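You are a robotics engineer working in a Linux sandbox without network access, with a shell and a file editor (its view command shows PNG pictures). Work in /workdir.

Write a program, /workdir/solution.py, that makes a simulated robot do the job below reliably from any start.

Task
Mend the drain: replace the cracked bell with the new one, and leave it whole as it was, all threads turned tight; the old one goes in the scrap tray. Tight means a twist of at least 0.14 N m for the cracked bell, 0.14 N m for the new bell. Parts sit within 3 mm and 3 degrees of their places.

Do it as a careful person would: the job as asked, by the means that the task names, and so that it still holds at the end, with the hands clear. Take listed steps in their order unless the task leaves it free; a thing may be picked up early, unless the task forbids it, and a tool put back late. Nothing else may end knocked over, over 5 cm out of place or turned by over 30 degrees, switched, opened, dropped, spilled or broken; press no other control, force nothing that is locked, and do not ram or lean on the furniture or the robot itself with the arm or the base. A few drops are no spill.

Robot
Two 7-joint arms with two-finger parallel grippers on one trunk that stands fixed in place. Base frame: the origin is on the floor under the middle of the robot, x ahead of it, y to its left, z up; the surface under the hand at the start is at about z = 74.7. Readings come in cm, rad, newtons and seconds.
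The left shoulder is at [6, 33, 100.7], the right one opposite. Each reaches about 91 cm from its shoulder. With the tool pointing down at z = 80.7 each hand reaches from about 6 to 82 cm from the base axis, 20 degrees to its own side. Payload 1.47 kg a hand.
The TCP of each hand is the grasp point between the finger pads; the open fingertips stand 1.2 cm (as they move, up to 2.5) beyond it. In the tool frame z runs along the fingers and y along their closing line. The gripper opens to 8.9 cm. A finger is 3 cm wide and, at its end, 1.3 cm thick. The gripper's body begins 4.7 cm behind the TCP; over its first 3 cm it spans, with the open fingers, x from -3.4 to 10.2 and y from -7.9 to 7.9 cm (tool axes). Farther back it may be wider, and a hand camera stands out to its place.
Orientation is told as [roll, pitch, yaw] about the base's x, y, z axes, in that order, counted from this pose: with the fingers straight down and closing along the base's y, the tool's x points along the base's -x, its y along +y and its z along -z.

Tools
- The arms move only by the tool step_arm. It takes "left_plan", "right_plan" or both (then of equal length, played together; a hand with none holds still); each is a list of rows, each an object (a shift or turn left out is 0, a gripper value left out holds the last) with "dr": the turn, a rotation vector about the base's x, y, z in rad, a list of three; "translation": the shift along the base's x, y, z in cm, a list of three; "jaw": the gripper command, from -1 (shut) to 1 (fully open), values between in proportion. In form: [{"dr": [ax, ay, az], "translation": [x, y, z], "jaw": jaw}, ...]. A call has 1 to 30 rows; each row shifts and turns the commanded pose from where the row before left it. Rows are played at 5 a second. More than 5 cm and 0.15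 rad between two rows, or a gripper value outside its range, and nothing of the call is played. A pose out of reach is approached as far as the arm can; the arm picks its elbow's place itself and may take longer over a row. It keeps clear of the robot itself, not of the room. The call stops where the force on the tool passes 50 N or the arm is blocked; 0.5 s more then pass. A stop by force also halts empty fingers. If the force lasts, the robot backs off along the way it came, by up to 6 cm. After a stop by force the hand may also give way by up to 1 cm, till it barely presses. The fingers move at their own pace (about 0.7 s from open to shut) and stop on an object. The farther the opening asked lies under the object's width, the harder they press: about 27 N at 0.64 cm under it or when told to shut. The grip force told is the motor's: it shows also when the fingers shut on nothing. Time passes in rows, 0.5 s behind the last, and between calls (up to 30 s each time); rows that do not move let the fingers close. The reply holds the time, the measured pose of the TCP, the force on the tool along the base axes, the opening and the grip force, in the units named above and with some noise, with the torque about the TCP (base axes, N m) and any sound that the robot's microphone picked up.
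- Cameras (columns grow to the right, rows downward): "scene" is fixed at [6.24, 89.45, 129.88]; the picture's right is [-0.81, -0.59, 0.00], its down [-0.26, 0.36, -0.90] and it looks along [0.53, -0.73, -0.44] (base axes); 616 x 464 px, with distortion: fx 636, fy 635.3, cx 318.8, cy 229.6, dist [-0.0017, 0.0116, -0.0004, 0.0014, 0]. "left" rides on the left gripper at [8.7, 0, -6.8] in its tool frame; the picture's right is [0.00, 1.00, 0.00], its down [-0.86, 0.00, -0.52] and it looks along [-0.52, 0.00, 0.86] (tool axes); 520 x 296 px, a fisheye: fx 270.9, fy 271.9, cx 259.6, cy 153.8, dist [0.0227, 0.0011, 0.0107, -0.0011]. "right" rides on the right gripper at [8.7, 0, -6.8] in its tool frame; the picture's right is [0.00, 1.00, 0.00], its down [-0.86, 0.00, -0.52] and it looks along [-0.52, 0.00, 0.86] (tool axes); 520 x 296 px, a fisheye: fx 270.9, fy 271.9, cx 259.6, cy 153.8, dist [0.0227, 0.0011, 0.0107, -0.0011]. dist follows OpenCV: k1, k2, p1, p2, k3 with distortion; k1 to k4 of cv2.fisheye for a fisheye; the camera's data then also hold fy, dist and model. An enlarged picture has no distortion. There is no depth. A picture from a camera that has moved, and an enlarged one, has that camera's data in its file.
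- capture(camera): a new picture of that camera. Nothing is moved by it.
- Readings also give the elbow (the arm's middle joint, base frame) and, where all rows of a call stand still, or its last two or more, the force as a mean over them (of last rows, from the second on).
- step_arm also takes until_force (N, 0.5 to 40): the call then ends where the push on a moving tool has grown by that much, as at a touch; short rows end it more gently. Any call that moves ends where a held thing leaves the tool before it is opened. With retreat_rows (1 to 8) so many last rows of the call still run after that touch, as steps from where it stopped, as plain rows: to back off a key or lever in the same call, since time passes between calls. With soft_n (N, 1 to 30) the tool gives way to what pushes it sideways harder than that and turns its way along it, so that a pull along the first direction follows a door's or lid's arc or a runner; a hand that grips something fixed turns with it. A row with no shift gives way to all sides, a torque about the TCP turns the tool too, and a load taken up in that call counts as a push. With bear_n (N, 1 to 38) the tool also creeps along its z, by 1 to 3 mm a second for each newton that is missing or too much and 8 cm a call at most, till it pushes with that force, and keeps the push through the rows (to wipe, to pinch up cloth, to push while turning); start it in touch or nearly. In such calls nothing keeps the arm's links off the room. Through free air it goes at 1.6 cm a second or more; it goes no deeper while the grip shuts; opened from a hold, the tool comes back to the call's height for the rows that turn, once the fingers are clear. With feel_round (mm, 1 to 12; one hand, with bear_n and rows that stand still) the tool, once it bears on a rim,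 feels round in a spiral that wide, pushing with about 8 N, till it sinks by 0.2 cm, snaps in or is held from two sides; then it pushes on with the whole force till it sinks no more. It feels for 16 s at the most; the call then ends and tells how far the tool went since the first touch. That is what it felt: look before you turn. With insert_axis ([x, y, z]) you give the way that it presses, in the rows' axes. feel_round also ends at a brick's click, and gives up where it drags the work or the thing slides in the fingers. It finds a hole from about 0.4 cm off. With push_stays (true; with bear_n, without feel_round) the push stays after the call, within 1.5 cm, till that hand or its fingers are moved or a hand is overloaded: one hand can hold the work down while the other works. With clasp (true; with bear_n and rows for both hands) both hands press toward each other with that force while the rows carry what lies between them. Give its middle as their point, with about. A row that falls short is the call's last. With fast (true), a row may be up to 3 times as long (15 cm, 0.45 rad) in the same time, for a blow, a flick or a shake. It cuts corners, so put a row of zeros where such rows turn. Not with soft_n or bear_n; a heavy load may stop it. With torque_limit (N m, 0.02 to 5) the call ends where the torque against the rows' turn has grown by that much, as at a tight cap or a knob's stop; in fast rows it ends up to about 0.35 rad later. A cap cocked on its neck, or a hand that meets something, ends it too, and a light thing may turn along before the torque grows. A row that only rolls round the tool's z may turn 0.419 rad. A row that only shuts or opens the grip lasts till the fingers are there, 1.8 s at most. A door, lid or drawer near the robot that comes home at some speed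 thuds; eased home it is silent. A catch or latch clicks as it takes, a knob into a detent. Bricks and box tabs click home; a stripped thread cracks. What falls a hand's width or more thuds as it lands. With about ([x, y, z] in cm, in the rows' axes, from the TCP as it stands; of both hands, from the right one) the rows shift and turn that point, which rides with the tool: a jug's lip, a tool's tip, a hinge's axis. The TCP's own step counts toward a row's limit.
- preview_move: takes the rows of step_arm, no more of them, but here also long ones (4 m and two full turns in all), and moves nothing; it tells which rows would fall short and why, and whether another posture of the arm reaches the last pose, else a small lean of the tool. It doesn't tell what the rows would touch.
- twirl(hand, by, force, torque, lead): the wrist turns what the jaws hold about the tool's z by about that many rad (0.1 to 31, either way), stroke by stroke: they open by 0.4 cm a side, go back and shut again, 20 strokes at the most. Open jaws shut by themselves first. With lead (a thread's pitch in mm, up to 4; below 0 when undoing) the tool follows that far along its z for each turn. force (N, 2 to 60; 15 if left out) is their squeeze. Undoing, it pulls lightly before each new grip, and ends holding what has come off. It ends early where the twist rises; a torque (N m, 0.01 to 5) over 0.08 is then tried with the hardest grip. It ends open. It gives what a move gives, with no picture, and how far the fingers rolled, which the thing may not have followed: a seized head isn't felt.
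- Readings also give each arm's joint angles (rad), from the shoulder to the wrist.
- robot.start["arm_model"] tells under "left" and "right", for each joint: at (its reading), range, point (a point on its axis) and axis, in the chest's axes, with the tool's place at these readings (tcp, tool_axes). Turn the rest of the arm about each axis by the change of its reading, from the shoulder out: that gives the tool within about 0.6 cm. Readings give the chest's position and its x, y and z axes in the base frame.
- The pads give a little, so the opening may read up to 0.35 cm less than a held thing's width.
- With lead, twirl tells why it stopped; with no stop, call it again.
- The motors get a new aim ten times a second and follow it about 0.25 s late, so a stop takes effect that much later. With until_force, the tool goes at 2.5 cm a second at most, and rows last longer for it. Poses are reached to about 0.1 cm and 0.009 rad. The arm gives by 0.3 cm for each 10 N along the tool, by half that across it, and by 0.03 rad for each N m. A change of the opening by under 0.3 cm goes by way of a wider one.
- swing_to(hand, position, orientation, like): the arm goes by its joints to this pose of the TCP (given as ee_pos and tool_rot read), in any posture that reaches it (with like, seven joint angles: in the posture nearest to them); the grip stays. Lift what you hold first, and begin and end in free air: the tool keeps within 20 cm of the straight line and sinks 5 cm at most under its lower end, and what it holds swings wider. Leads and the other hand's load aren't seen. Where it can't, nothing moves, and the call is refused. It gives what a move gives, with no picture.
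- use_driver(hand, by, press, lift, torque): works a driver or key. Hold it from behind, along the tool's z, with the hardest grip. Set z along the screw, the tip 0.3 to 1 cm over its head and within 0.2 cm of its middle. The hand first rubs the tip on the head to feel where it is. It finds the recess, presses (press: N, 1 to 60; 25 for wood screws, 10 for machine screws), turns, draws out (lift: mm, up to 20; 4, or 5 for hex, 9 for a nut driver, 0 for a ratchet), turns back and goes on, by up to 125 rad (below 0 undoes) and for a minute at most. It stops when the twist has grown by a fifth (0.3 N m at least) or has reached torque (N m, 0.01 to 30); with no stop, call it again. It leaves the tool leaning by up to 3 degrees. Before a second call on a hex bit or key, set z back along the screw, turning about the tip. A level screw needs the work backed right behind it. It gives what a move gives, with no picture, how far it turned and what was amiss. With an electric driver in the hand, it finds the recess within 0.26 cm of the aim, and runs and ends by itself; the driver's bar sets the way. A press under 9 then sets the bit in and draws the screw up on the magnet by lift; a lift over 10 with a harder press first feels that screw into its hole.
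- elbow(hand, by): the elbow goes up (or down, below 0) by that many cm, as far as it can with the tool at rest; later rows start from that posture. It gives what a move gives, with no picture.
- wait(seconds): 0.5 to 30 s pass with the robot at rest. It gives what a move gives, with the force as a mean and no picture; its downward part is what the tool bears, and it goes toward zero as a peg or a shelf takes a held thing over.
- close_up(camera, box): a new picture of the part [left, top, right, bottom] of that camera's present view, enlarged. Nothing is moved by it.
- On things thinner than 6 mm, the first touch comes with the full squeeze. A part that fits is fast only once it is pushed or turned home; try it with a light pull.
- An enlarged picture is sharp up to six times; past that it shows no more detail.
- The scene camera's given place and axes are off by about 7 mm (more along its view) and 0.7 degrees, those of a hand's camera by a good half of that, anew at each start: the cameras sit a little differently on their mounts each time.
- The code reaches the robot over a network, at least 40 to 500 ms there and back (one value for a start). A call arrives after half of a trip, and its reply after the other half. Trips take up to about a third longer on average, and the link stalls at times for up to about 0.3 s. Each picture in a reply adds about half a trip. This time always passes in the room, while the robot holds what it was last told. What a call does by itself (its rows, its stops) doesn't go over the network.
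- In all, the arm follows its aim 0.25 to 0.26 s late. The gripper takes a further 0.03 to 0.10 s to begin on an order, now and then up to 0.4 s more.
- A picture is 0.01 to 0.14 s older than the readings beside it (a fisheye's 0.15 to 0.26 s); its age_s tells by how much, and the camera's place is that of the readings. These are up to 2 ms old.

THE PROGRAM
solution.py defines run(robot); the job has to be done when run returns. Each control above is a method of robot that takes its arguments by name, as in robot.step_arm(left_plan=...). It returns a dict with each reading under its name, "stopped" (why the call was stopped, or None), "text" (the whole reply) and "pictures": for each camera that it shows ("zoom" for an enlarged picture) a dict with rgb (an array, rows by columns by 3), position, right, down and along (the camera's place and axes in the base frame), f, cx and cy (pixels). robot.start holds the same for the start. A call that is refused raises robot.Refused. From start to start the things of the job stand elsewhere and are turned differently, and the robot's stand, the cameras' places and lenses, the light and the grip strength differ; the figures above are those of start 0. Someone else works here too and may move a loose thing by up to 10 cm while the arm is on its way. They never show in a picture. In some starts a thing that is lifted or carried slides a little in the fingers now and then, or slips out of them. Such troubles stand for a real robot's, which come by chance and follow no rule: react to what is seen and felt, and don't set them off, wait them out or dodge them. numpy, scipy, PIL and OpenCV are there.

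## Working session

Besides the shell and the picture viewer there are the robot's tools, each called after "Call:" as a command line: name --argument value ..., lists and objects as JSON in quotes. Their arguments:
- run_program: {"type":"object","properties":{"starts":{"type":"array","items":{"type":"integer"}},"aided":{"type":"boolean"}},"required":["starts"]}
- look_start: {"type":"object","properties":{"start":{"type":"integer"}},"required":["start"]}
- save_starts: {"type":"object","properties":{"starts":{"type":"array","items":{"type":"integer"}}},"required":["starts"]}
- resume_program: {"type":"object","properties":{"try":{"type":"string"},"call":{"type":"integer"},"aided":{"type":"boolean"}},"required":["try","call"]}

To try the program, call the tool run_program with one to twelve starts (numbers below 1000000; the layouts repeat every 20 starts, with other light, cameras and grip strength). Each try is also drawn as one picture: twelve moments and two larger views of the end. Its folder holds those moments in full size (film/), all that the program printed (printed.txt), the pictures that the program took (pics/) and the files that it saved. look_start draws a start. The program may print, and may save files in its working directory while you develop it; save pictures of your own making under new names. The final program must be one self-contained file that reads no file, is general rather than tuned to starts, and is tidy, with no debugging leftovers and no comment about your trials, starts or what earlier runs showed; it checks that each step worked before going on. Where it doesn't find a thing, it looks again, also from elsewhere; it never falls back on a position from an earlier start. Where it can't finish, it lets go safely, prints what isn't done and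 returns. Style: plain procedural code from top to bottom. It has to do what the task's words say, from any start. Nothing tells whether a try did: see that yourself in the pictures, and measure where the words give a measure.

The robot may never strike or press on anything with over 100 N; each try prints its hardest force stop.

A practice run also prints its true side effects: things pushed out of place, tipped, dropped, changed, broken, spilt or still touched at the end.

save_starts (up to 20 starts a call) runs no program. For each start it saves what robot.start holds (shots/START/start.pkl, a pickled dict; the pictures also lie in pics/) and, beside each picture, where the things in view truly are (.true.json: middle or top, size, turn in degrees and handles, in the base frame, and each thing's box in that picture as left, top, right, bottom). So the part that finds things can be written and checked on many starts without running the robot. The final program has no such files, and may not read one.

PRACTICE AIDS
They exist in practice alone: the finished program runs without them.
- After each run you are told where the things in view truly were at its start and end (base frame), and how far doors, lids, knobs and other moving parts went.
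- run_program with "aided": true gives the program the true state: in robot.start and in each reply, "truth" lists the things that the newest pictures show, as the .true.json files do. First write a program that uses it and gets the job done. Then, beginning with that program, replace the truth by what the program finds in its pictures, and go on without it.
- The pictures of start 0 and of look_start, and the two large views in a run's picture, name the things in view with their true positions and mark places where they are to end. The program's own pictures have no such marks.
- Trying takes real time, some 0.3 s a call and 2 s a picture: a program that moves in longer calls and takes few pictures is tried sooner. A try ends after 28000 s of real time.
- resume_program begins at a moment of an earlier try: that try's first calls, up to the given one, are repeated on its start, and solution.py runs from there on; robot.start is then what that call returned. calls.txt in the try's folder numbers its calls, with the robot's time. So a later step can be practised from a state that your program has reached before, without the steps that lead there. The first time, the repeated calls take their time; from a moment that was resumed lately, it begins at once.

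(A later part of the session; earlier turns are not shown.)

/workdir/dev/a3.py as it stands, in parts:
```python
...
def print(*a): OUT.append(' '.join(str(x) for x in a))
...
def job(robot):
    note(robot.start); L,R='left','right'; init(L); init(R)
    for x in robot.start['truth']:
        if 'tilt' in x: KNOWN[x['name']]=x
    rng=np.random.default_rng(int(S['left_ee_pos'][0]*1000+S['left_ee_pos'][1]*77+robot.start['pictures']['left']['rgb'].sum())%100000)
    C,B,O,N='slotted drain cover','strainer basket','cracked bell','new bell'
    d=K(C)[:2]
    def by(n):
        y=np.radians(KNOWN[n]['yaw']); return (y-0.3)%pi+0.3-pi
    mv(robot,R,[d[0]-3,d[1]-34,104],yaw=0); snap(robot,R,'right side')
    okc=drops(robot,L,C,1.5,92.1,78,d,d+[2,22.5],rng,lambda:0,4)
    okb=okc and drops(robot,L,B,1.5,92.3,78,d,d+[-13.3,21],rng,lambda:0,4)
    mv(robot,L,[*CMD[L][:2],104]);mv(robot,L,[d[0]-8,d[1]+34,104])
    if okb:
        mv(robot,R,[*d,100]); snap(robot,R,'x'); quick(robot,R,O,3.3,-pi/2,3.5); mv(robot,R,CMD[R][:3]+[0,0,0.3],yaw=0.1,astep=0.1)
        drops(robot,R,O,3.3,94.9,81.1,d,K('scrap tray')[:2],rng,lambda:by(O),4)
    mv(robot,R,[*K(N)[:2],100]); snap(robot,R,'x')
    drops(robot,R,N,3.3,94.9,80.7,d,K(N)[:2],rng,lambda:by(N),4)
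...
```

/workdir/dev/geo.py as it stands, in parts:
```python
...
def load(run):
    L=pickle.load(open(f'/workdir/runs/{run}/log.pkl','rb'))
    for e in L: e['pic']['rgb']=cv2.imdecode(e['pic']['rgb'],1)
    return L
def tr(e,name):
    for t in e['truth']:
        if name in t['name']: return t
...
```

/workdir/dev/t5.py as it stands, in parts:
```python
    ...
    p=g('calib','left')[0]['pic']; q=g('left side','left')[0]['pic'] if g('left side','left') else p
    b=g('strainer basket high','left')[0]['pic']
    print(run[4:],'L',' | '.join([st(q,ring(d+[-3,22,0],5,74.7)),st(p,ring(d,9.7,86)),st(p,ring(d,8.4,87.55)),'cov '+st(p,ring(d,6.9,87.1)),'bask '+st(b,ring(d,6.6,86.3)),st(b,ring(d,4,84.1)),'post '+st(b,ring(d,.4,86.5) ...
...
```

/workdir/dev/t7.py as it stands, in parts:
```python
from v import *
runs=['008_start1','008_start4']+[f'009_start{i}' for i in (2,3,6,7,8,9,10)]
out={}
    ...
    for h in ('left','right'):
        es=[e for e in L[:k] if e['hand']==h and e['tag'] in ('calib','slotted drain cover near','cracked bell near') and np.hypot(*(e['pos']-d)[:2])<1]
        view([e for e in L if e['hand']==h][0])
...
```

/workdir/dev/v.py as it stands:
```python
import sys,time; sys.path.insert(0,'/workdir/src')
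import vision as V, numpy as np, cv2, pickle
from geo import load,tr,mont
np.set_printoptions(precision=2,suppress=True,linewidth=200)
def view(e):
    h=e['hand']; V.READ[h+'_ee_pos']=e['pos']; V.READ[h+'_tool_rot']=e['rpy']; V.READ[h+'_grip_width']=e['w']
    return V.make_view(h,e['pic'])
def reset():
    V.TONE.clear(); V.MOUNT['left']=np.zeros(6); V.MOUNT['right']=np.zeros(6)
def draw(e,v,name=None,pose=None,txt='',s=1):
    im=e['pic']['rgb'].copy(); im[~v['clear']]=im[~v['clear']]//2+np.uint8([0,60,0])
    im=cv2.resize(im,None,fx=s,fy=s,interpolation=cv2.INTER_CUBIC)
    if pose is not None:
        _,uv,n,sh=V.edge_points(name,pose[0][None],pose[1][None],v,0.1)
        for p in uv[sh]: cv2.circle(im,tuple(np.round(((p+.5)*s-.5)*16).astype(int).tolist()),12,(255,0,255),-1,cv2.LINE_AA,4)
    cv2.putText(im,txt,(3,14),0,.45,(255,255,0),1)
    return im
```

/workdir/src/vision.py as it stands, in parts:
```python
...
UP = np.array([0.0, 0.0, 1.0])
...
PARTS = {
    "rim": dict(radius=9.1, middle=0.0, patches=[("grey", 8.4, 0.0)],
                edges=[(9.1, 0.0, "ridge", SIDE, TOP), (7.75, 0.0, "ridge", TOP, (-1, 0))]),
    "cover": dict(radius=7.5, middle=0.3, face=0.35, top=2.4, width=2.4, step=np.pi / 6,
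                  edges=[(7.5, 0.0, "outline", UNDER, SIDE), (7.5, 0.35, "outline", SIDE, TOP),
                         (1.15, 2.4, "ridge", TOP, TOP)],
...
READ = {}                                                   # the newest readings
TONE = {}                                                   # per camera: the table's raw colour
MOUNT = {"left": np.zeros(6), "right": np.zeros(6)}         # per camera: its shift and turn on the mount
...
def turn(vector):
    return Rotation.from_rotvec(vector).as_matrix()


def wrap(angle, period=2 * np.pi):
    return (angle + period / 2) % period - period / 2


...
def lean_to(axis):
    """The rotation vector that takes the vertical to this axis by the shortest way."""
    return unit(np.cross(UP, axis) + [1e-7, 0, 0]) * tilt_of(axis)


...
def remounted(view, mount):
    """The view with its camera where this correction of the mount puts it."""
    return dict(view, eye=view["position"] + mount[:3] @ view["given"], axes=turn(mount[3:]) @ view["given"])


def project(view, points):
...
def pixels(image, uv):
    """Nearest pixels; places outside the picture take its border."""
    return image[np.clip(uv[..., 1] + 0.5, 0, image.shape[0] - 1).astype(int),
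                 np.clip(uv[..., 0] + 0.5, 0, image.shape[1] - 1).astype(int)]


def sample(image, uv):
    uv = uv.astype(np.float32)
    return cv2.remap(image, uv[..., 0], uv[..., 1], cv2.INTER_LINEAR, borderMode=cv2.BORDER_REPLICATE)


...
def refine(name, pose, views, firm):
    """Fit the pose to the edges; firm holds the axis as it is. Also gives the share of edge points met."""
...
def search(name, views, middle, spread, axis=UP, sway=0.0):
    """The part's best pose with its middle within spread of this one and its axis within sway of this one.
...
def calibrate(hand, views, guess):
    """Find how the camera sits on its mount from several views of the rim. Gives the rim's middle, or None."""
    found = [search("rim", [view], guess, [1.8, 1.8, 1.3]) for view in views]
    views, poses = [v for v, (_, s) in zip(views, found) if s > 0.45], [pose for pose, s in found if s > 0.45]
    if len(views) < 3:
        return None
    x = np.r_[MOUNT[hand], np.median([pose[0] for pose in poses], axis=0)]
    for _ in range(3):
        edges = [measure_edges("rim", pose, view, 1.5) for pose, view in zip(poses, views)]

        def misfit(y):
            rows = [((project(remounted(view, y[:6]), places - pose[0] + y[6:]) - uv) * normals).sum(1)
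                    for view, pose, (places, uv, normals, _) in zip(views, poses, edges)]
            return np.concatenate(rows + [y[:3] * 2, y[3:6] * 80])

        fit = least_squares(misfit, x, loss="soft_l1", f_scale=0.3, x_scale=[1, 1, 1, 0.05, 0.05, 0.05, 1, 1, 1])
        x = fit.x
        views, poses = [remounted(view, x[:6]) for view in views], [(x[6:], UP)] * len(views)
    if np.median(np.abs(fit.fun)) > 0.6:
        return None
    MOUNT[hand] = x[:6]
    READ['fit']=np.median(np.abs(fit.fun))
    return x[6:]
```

```bash
cd /workdir/dev; grep -E 'ERR|SERVO' ../runs/011_start3/out.txt | head -32; cat > t8.py <<'E'
from v import *
from scipy.optimize import least_squares
for s in (3,8,9):
    L=load(f'011_start{s}'); reset(); d=np.r_[tr(L[2],'cover')['centre'][:2],87.55]
    for h in ('left','right'):
        view([e for e in L if e['hand']==h][0])
        vs=[view(e) for e in L if e['hand']==h and e['tag']=='calib']
        r=V.calibrate(h,vs,d); print(s,h,V.MOUNT[h][:3],np.degrees(V.MOUNT[h][3:]),r-d,V.READ['fit'])
        vs=[V.remounted(v,V.MOUNT[h]) for v in vs]
        E=V.PARTS['rim']['edges']
        for k in (0,1):
            V.PARTS['rim']['edges']=[E[k]]
            print('  ',k,' '.join(str(V.refine('rim',(r,V.UP),[v],True)[0][0]-r) for v in vs))
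        V.PARTS['rim']['edges']=E
E
python3 t8.py
```

```text
ERR [-0.04 -0.07  0.08] [-0.06 -0.02  0.06]
ERR [0.01 0.07 0.15] [0.03 0.04 0.15]
ERR [ 0.1  -0.02 -0.27] [ 0.08  0.01 -0.3 ]
ERR [-0.02 -0.01  0.08] [ 0.   -0.02  0.12]
ERR [ 0.05 -0.1  -0.03] [ 0.04 -0.1  -0.01]
ERR [-0.02  0.09 -0.12] [ 0.01  0.08 -0.06]
ERR [-0.03  0.05  0.03] [-0.06  0.03  0.03]
ERR [-0.11 -0.15  0.05] [-0.1  -0.11  0.06]
ERR [ 0.15  0.01 -0.12] [ 0.17  0.01 -0.13]
ERR [-0.04  0.16  0.01] [-0.05  0.12  0.03]
ERR [-0.11 -0.04 -0.17] [-0.1  -0.03 -0.14]
ERR [ 0.01 -0.1   0.07] [ 0.03 -0.1   0.1 ]
SERVO [-0.01  0.01 -0.06] [-0.02  0.02 -0.05] [0.002, -0.002, 0.002]
SERVO [ 0.04 -0.09  0.04] [ 0.06 -0.05  0.  ] [0.002, 0.003, -0.003]
SERVO [-0.03 -0.05 -0.01] [-0.03 -0.04 -0.01] [0.002, 0.003, -0.003]
SERVO [-0.07  0.17  0.01] [-0.07  0.08  0.06] [-0.003, -0.002, 0.002]
ERR [-0.02  0.25 -0.07] [-0.07  0.27 -0.09]
ERR [-0.01 -0.03  0.03] [ 0.02 -0.01  0.05]
ERR [ 0.13 -0.18 -0.02] [ 0.08 -0.2  -0.04]
ERR [ 0.05  0.13 -0.07] [ 0.04  0.16 -0.07]
ERR [ 0.01 -0.02 -0.07] [ 0.01 -0.05  0.01]
ERR [ 0.11 -0.04  0.24] [ 0.11 -0.04  0.23]
ERR [-0.3  -0.16 -0.08] [-0.3  -0.17 -0.06]
ERR [ 0.08 -0.01 -0.27] [ 0.08 -0.02 -0.23]
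ERR [ 0.    0.18 -0.03] [ 0.01  0.21 -0.02]
ERR [ 0.04 -0.14  0.11] [-0.02 -0.13  0.1 ]
ERR [ 0.08 -0.01  0.09] [ 0.05 -0.01  0.06]
ERR [-0.06  0.03  0.24] [-0.01  0.01  0.19]
SERVO [ 0.05 -0.07  0.01] [ 0.03 -0.06  0.  ] [-0.002, 0.0, 0.0]
SERVO [-0.09  0.03 -0.01] [-0.08  0.02 -0.01] [-0.002, 0.0, 0.0]
SERVO [ 0.04  0.02 -0.11] [ 0.03  0.03 -0.1 ] [-0.002, 0.0, 0.0]
SERVO [0.04 0.01 0.02] [0.03 0.   0.02] [0.007, 0.0, 0.0]
3 left [ 0.22 -0.07 -0.67] [ 0.02 -0.37  0.16] [ 0.07  0.02 -0.03] 0.2607456101342909
   0 [0.   0.   0.03] [-0.01  0.01  0.03] [-0.01 -0.02  0.05] [0.   0.02 0.05] [-0.01 -0.02  0.03] [-0.04  0.01  0.05] [-0.   -0.03  0.03] [-0.01 -0.01  0.02] [ 0.02 -0.01  0.04] [ 0.    0.01 -0.  ] [ 0.02 -0.01  0.03] [-0.01 -0.01  0.03]
   1 [ 0.04  0.04 -0.12] [ 0.01 -0.07 -0.14] [ 0.01  0.01 -0.03] [ 0.01  0.01 -0.01] [-0.01 -0.02 -0.01] [ 0.04 -0.01 -0.12] [ 0.01  0.01 -0.08] [-0.    0.01 -0.03] [ 0.02 -0.02 -0.14] [ 0.    0.01 -0.15] [-0.02 -0.01 -0.05] [ 0.02  0.01 -0.14]
3 right [-0.05  0.34  0.19] [ 0.32 -0.12 -0.01] [ 0.   -0.04  0.01] 0.2511555101796071
   0 [ 0.   -0.01  0.03] [ 0.01 -0.01  0.03] [-0.01  0.01  0.03] [-0.01  0.01  0.02] [-0.   -0.    0.05] [-0.01 -0.01  0.04] [ 0.   -0.    0.03] [-0.01 -0.    0.03] [ 0.   -0.01  0.03] [0.04 0.   0.02] [0.02 0.   0.  ] [ 0.01 -0.    0.01]
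   1 [ 0.13 -0.19 -0.48] [-0.02  0.03 -0.02] [ 0.02 -0.05 -0.08] [-0.01  0.02 -0.03] [-0.    0.    0.02] [ 0.05 -0.03 -0.1 ] [ 0.   -0.02 -0.1 ] [-0.01 -0.02 -0.03] [ 0.01  0.   -0.13] [ 0.02  0.   -0.11] [-0.01  0.   -0.05] [ 0.11 -0.18 -0.53]
8 left [ 0.05 -0.27 -0.36] [ 0.13 -0.14  0.27] [-0.07 -0.04 -0.03] 0.24304072798466833
   0 [0.   0.02 0.06] [-0.02  0.02  0.02] [-0.01  0.01  0.05] [-0.    0.01  0.05] [-0.   -0.    0.05] [-0.03 -0.01  0.03] [-0.   -0.    0.03] [ 0.   -0.03  0.03] [0.03 0.   0.02] [0.01 0.01 0.02] [-0.01 -0.01  0.02] [ 0.   -0.    0.01]
   1 [ 0.03  0.01 -0.14] [ 0.01 -0.03 -0.11] [-0.02  0.04 -0.04] [ 0.01 -0.   -0.06] [ 0.01 -0.01 -0.01] [ 0.06 -0.02 -0.11] [-0.01  0.02 -0.04] [ 0.01 -0.01 -0.  ] [ 0.03 -0.02 -0.07] [-0.03  0.01 -0.09] [-0.01 -0.01 -0.  ] [ 0.03 -0.03 -0.16]
8 right [-0.29  0.57 -0.07] [ 0.26 -0.13  0.08] [-0.09  0.09 -0.06] 0.19177700274558043
   0 [-0.01 -0.    0.  ] [ 0.   -0.01  0.02] [-0.01 -0.    0.01] [-0.01  0.01  0.03] [ 0.01 -0.01  0.03] [-0.    0.01  0.03] [-0.01  0.02  0.01] [-0.    0.01  0.03] [ 0.   -0.01  0.05] [-0.01  0.    0.04] [ 0.01 -0.01  0.03] [ 0.   -0.01  0.02]
   1 [ 0.03 -0.02 -0.13] [-0.02  0.02 -0.03] [ 0.02 -0.02 -0.09] [-0.    0.01 -0.01] [ 0.01 -0.01 -0.01] [ 0.06  0.   -0.08] [-0.01  0.01 -0.08] [-0.01  0.   -0.02] [ 0.   -0.   -0.06] [-0.02 -0.   -0.07] [ 0.   -0.01  0.01] [ 0.04 -0.02 -0.12]
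9 left [ 0.13 -0.38  0.79] [-0.2   0.2   0.39] [-0.    0.09  0.02] 0.31254566690242885
   0 [0.   0.   0.03] [ 0.01  0.   -0.  ] [ 0.01 -0.02  0.05] [0.01 0.   0.05] [-0.    0.01  0.06] [-0.03 -0.    0.06] [-0.   -0.04  0.03] [-0.02 -0.04  0.01] [ 0.01 -0.    0.04] [ 0.01 -0.    0.01] [0.01 0.03 0.  ] [-0.02 -0.01  0.04]
   1 [ 0.07 -0.03 -0.21] [ 0.03 -0.08 -0.15] [-0.    0.01 -0.03] [ 0.02  0.   -0.02] [0.   0.01 0.02] [ 0.06 -0.01 -0.1 ] [ 0.    0.01 -0.1 ] [-0.02 -0.01 -0.04] [ 0.01 -0.01 -0.16] [-0.01  0.   -0.14] [-0.03  0.03 -0.07] [ 0.12 -0.18 -0.42]
9 right [-0.1   0.3  -0.83] [-0.1   0.12  0.15] [ 0.09  0.07 -0.01] 0.19392899971184413
   0 [-0.02 -0.    0.03] [-0.01  0.    0.04] [-0.01  0.03  0.02] [-0.   -0.01  0.03] [-0.01 -0.    0.03] [-0.01 -0.02  0.04] [0.01 0.02 0.01] [0.   0.01 0.01] [ 0.01 -0.01  0.03] [ 0.01  0.02 -0.02] [-0.   -0.01  0.  ] [ 0.01 -0.    0.03]
   1 [ 0.01 -0.01 -0.1 ] [-0.01  0.03 -0.  ] [ 0.01 -0.02 -0.06] [-0.   -0.01 -0.01] [-0.01 -0.    0.01] [ 0.05 -0.03 -0.07] [ 0.   -0.   -0.06] [-0.   -0.02 -0.02] [-0.01 -0.   -0.1 ] [-0.    0.02 -0.1 ] [-0.02 -0.01 -0.02] [ 0.04  0.   -0.08]
```

```bash
cd /workdir/dev; cat > t8.py <<'E'
from v import *
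from scipy.optimize import least_squares
for s in (3,8,9):
    L=load(f'011_start{s}'); reset(); d=np.r_[tr(L[2],'cover')['centre'][:2],87.55]
    for h in ('left','right'):
        view([e for e in L if e['hand']==h][0])
        for sub in (range(12),(0,5,8,9,3),(0,5,8,9),(0,5,1,8,3)):
            V.MOUNT[h]=np.zeros(6)
            vs=[view(e) for e in L if e['hand']==h and e['tag']=='calib']
            r=V.calibrate(h,[vs[i] for i in sub],d+[.4,.3,.3]); print(s,h,len(sub),V.MOUNT[h][:3],np.degrees(V.MOUNT[h][3:]),r-d,round(V.READ['fit'],2))
E
python3 t8.py
```

```text
3 left 12 [ 0.23 -0.07 -0.67] [ 0.02 -0.36  0.16] [ 0.07  0.02 -0.03] 0.26
3 left 5 [ 0.25 -0.06 -0.67] [ 0.01 -0.27 -0.06] [ 0.08  0.03 -0.04] 0.25
3 left 4 [ 0.25 -0.06 -0.68] [ 0.02 -0.25 -0.07] [ 0.08  0.03 -0.04] 0.27
3 left 5 [ 0.21 -0.08 -0.65] [ 0.05 -0.39  0.15] [ 0.09  0.03 -0.05] 0.26
3 right 12 [-0.05  0.34  0.19] [ 0.32 -0.12 -0.01] [ 0.   -0.04  0.01] 0.25
3 right 5 [-0.09  0.39  0.21] [ 0.2  -0.17 -0.17] [ 0.02 -0.04 -0.02] 0.24
3 right 4 [-0.06  0.31  0.18] [ 0.39 -0.13 -0.1 ] [ 0.02 -0.04 -0.01] 0.28
3 right 5 [-0.04  0.37  0.18] [ 0.25 -0.07 -0.1 ] [-0.   -0.04  0.01] 0.24
8 left 12 [ 0.05 -0.27 -0.36] [ 0.13 -0.14  0.27] [-0.07 -0.04 -0.03] 0.24
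8 left 5 [ 0.11 -0.24 -0.37] [ 0.08  0.06 -0.04] [-0.06 -0.03 -0.03] 0.25
8 left 4 [ 0.13 -0.29 -0.38] [ 0.18  0.09 -0.01] [-0.06 -0.03 -0.03] 0.24
8 left 5 [ 0.06 -0.25 -0.36] [ 0.11 -0.14  0.26] [-0.05 -0.03 -0.04] 0.26
8 right 12 [-0.3   0.57 -0.07] [ 0.26 -0.14  0.08] [-0.09  0.09 -0.06] 0.19
8 right 5 [-0.34  0.59 -0.08] [ 0.22 -0.22  0.06] [-0.1   0.09 -0.05] 0.18
8 right 4 [-0.36  0.49 -0.12] [ 0.45 -0.26  0.03] [-0.09  0.09 -0.04] 0.19
8 right 5 [-0.33  0.58 -0.12] [ 0.28 -0.17  0.06] [-0.11  0.07 -0.01] 0.18
9 left 12 [ 0.13 -0.38  0.79] [-0.2   0.2   0.39] [-0.    0.09  0.02] 0.31
9 left 5 [ 0.13 -0.39  0.79] [-0.19  0.24  0.27] [0.01 0.09 0.02] 0.3
9 left 4 [ 0.12 -0.47  0.76] [-0.    0.22  0.22] [0.01 0.08 0.01] 0.33
9 left 5 [ 0.15 -0.4   0.75] [-0.12  0.22  0.41] [-0.01  0.1   0.06] 0.31
9 right 12 [-0.1   0.3  -0.83] [-0.1   0.12  0.15] [ 0.09  0.07 -0.01] 0.19
9 right 5 [-0.04  0.31 -0.82] [-0.13  0.31 -0.16] [ 0.1   0.07 -0.02] 0.19
9 right 4 [-0.07  0.23 -0.85] [ 0.05  0.27 -0.29] [ 0.1   0.07 -0.03] 0.2
9 right 5 [-0.1   0.28 -0.88] [-0.02  0.16  0.16] [0.08 0.05 0.04] 0.19
```

```bash
cd /workdir/src; python3 - <<'E'
s=open('vision.py').read()
s=s.replace("    READ['fit']=np.median(np.abs(fit.fun))\n","")
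s+='''

def plane_points(pose, height, x, y):
    """Points at this height over the part's foot, in axes that lean with the part."""
    foot, axis = pose
    return foot + np.stack(np.broadcast_arrays(x, y, height), -1) @ turn(lean_to(axis)).T


def bar_direction(pose, views):
    """The yaw of a bell's bar, and how plainly a bar shows there."""
    yaws = np.radians(np.arange(0, 180, 1.5))[:, None, None]
    x, y = np.linspace(-1.9, 1.9, 20)[:, None], np.linspace(-1.1, 1.1, 23)
    points = plane_points(pose, 4.6, x * np.cos(yaws) - y * np.sin(yaws), x * np.sin(yaws) + y * np.cos(yaws))
    score = 0
    for view in views:
        light = sample(view["lab"][..., 0], project(view, points).reshape(len(yaws), -1, 2)).reshape(points.shape[:3])
        score = score + np.abs(np.diff(light.mean(1))).sum(1) - np.abs(np.diff(light, axis=1)).sum(1).mean(1)
    return yaws[score.argmax(), 0, 0], (score.max() - np.median(score)) / len(views)


def pattern_yaw(name, pose, view, expected):
    """The yaw of the cover's slots or of the basket's rows of holes that is nearest to the expected one."""
    if name == "cover":
        angle, radius = np.radians(np.arange(0, 360, 0.5)), np.linspace(4.0, 6.0, 12)[:, None]
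        uv = project(view, plane_points(pose, 0.35, radius * np.cos(angle), radius * np.sin(angle)))
        change = np.sqrt(np.linalg.norm(np.gradient(sample(view["lab"], uv), axis=1), axis=-1))
        clear = pixels(view["clear"], uv)
        wave = ((change - change[clear].mean()) * clear * np.exp(12j * angle)).sum()
    else:
        x, y = np.meshgrid(*[np.arange(-5, 5, 0.05)] * 2, indexing="ij")
        uv = project(view, plane_points(pose, 0.25, x, y))
        light = sample(view["lab"][..., 0], uv)
        dx, dy = (cv2.Scharr(cv2.GaussianBlur(light, (0, 0), 1.5), cv2.CV_32F, *order) for order in ((0, 1), (1, 0)))
        floor = pixels(view["clear"], uv) & (np.abs(np.hypot(x, y) - 3.4) < 1.6)
        wave = (np.hypot(dx, dy) * np.exp(4j * np.arctan2(dy, dx)))[floor].sum()
    step = PARTS[name]["step"]
    return expected + wrap(np.angle(wave) * step / (2 * np.pi) - expected, step)


def plan_view(views, colour, middle, half, cell):
    """A square of the level plane through middle: its points, where a view has this colour, where any view sees it."""
    steps = np.arange(-half, half + cell / 2, cell)
    points = plane_points((middle, UP), 0.0, steps[:, None], steps)
    has, seen = False, False
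    for view in views:
        uv = project(view, points)
        clear = pixels(view["clear"], uv)
        has, seen = has | (pixels(view["colours"][colour], uv) & clear), seen | clear
    return points, has, seen


def match_tray(views, middle):
    """The red tray's middle within 25 cm of this point at its height, and how well it matches, up to 1."""
    points, red, seen = plan_view(views, "red", middle, 34, 0.5)
    evidence = np.where(red, 1.0, np.where(seen, -1.0, 0.0)).astype(np.float32)
    x, y = np.meshgrid(*[np.arange(-12, 12.1, 0.5)] * 2, indexing="ij")
    best = (-1.0, None)
    for yaw in np.radians(np.arange(0, 180, 10)):
        beyond = np.maximum(np.abs(x * np.cos(yaw) + y * np.sin(yaw)) - 7.4, np.abs(y * np.cos(yaw) - x * np.sin(yaw)) - 6.4)
        inside, around = beyond < 0, (beyond > 0.5) & (beyond < 2.5)
        match = cv2.filter2D(evidence, -1, (0.7 * inside / inside.sum() - 0.3 * around / around.sum()),
                             borderType=cv2.BORDER_CONSTANT)
        if match.max() > best[0]:
            best = (match.max(), points[np.unravel_index(match.argmax(), match.shape)])
    return best[1], best[0]
'''
open('vision.py','w').write(s)
E
cd ../dev; cat > t9.py <<'E'
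from v import *
cal=pickle.load(open('cal.pkl','rb'))
runs=['008_start1','008_start4']+[f'009_start{i}' for i in (2,6,7,8,10)]
for run in runs:
    L=load(run); reset()
    for h in ('left','right'): V.TONE[h]=cal[run,h][1]; V.MOUNT[h]=cal[run,h][0]
    o={}
    for e in L:
        tag=e['tag'].replace('slotted drain ','').replace('strainer ','')
        if tag in('right side','cracked bell carried','cracked bell lowered','cracked bell left'):
            t=tr(e,'tray')
            if t:
                c,s=V.match_tray([view(e)],np.r_[e['pos'][:2],76.8]); o.setdefault('tray',[]).append(f"{np.hypot(*(c-t['centre'])[:2]):.1f}/{s:.2f}")
        n,_,st=tag.rpartition(' ')
        if n in V.PARTS and st in('high','near','lifted','left'):
            t=tr(e,n)
            if not t: continue
            v=view(e); foot=np.array(t['centre'])-[0,0,t['size'][2]/2]
            pose,s=V.search(n,[v],foot+[0,0,V.PARTS[n]['middle']],[.6,.6,.6])
            if 'bell' in n:
                if st=='lifted': continue
                y,c=V.bar_direction(pose,[v]); o.setdefault(n,[]).append(f"{V.wrap(np.degrees(y)-t['yaw'],180):.0f}/{c:.0f}")
            else: o.setdefault(n,[]).append(f"{st[:2]}{np.degrees(V.pattern_yaw(n,pose,v,np.radians(t['yaw'])))-t['yaw']:.1f}")
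    print(run)
    for k in o: print('   ',k,*o[k])
E
python3 t9.py
```

```text
008_start1
    tray 0.4/0.97 0.4/0.70 0.5/0.49 0.3/0.60 0.4/0.49
    cover hi-0.3 ne-0.2 li-0.3 le-0.3 hi-0.3 ne-0.3 li-0.1 le0.0
    basket hi44.5 ne44.5 li44.9 le43.3 hi-44.6 ne-45.0 li45.0 le-44.9
    cracked bell 2/94 3/87 2/95
    new bell -0/149 1/132 0/144
008_start4
    tray 0.2/0.92 0.1/0.50 0.6/0.33 0.5/0.57 0.6/0.48
    cover hi-0.7 ne-0.7 li-0.6 le-0.7 hi-0.7 ne-0.5 hi-0.2 hi-0.1 ne-0.2 li-1.0 le-1.0
    basket hi44.2 ne44.4 li43.6 le44.2 hi43.6 ne44.2 li43.7 le44.5
    cracked bell 0/91 2/81 0/83
    new bell -0/95 -0/100 0/130
009_start2
    tray 1.3/0.82 0.8/0.87 0.8/0.71 0.5/0.46 1.7/0.34 0.5/0.52 0.1/0.38 0.2/0.37 0.0/0.58 1.7/0.36
    cover hi0.7 ne0.7 li0.7 le0.8 hi0.7 ne0.8 li0.7 li0.7 li0.7 le0.6
    basket hi-44.8 ne-44.1 li-44.0 li-44.4 le15.7 hi-43.8 ne-44.4 li-44.7 li-44.7 li-44.7 le-44.2
    cracked bell 2/91 2/77 2/97
    new bell 0/99 0/105 0/139
009_start6
    tray 0.3/0.98 0.7/0.97 0.9/0.93 0.5/0.72 0.9/0.51 0.1/0.53 0.2/0.40 0.1/0.40 0.5/0.62 0.5/0.45
    cover hi0.0 ne-0.1 li-0.2 le-0.1 hi-0.2 ne-0.2 li-0.1 li-0.1 li0.0 le-0.0
    basket hi45.0 ne-44.6 li44.9 li-44.9 le44.9 hi-44.4 ne-44.8 li44.7 li44.5 li44.8 le-44.4
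    cracked bell 2/90 2/88 2/92
    new bell 0/130 0/122 0/162
009_start7
    tray 0.3/0.88 0.9/0.93 1.0/0.83 1.2/0.64 0.7/0.41 0.4/0.50 0.2/0.39 0.2/0.37 0.5/0.58 0.9/0.47
    cover hi0.1 ne0.1 li0.4 le0.2 hi0.2 ne0.2 li0.3 li0.3 li0.3 le0.3
    basket hi-44.8 ne-44.8 li-44.6 li-44.6 le-44.8 hi44.8 ne-44.9 li-44.9 li44.7 li44.8 le-44.5
    cracked bell 2/92 0/87 0/78
    new bell -1/96 0/99 0/131
009_start8
    tray 0.8/0.99 1.1/0.98 0.5/0.95 0.9/0.71 1.0/0.52 0.5/0.50 0.5/0.38 0.7/0.47 0.2/0.65 0.7/0.50
    cover hi0.4 ne0.3 li0.4 le0.3 hi0.2 ne0.2 li0.3 li0.3 li0.3 le0.3
    basket hi-44.7 ne-44.6 li-44.6 li-44.6 le-44.9 hi-45.0 ne-44.7 li44.9 li-44.9 li-44.9 le-44.5
    cracked bell 3/42 2/39 0/90
    new bell 0/97 0/97 0/118
009_start10
    tray 0.3/0.99 0.5/0.96 0.7/0.97 0.4/0.83 0.8/0.59 1.1/0.56 0.7/0.40 0.7/0.43 0.5/0.61 0.1/0.52
    cover hi-0.0 ne0.1 li-0.5 le-0.0 hi0.0 ne13.5 hi0.2 hi0.2 ne0.3 li0.2 li0.2 li0.2 le0.4
    basket hi-44.9 ne-44.8 li-44.5 li-44.8 le-44.9 hi44.8 ne44.2 li44.9 li44.8 li-44.9 le-44.6
    cracked bell 2/88 0/84 2/81
    new bell 0/105 0/104 0/133
```

```bash
cd /workdir/src; python3 - <<'E'
s=open('vision.py').read()
a=s.index('        light = sample(view["lab"][..., 0], uv)\n        dx, dy = (cv2.Scharr'); b=s.index('    step = PARTS[name]["step"]')
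s=s[:a]+'''        light = np.log(sample(view["lab"][..., 0], uv) + 3)
        floor = pixels(view["clear"], uv) & (np.abs(np.hypot(x, y) - 3.3) < 1.9)
        spectrum = np.abs(np.fft.fft2((light - cv2.GaussianBlur(light, (0, 0), 8)) * floor, (512, 512)))
        fx, fy = np.meshgrid(*[np.fft.fftfreq(512)] * 2, indexing="ij")
        wave = (spectrum ** 6 * np.exp(4j * np.arctan2(fy, fx))).sum()
'''+s[b:]
open('vision.py','w').write(s)
E
cd ../dev; python3 t9.py | grep basket
```

```text
    basket hi-0.4 ne-0.3 li-0.3 le-0.2 hi-0.2 ne-0.2 li-0.2 le-0.1
    basket hi-0.7 ne-0.7 li-1.0 le-0.9 hi-0.9 ne-0.9 li-1.0 le-0.9
    basket hi0.7 ne0.7 li0.6 li0.6 le0.7 hi0.7 ne0.7 li0.6 li0.6 li0.6 le0.6
    basket hi-0.1 ne-0.1 li0.1 li0.0 le0.1 hi0.1 ne0.1 li0.0 li0.0 li0.0 le0.1
    basket hi0.1 ne0.2 li0.1 li0.0 le0.1 hi0.1 ne0.0 li-0.0 li-0.1 li-0.0 le0.1
    basket hi0.1 ne0.3 li0.1 li0.2 le0.1 hi0.0 ne0.1 li0.1 li0.1 li0.0 le0.1
    basket hi0.0 ne-0.0 li-0.0 li-0.0 le-0.1 hi-0.1 ne-0.1 li-0.1 li-0.1 li-0.1 le-0.1
```

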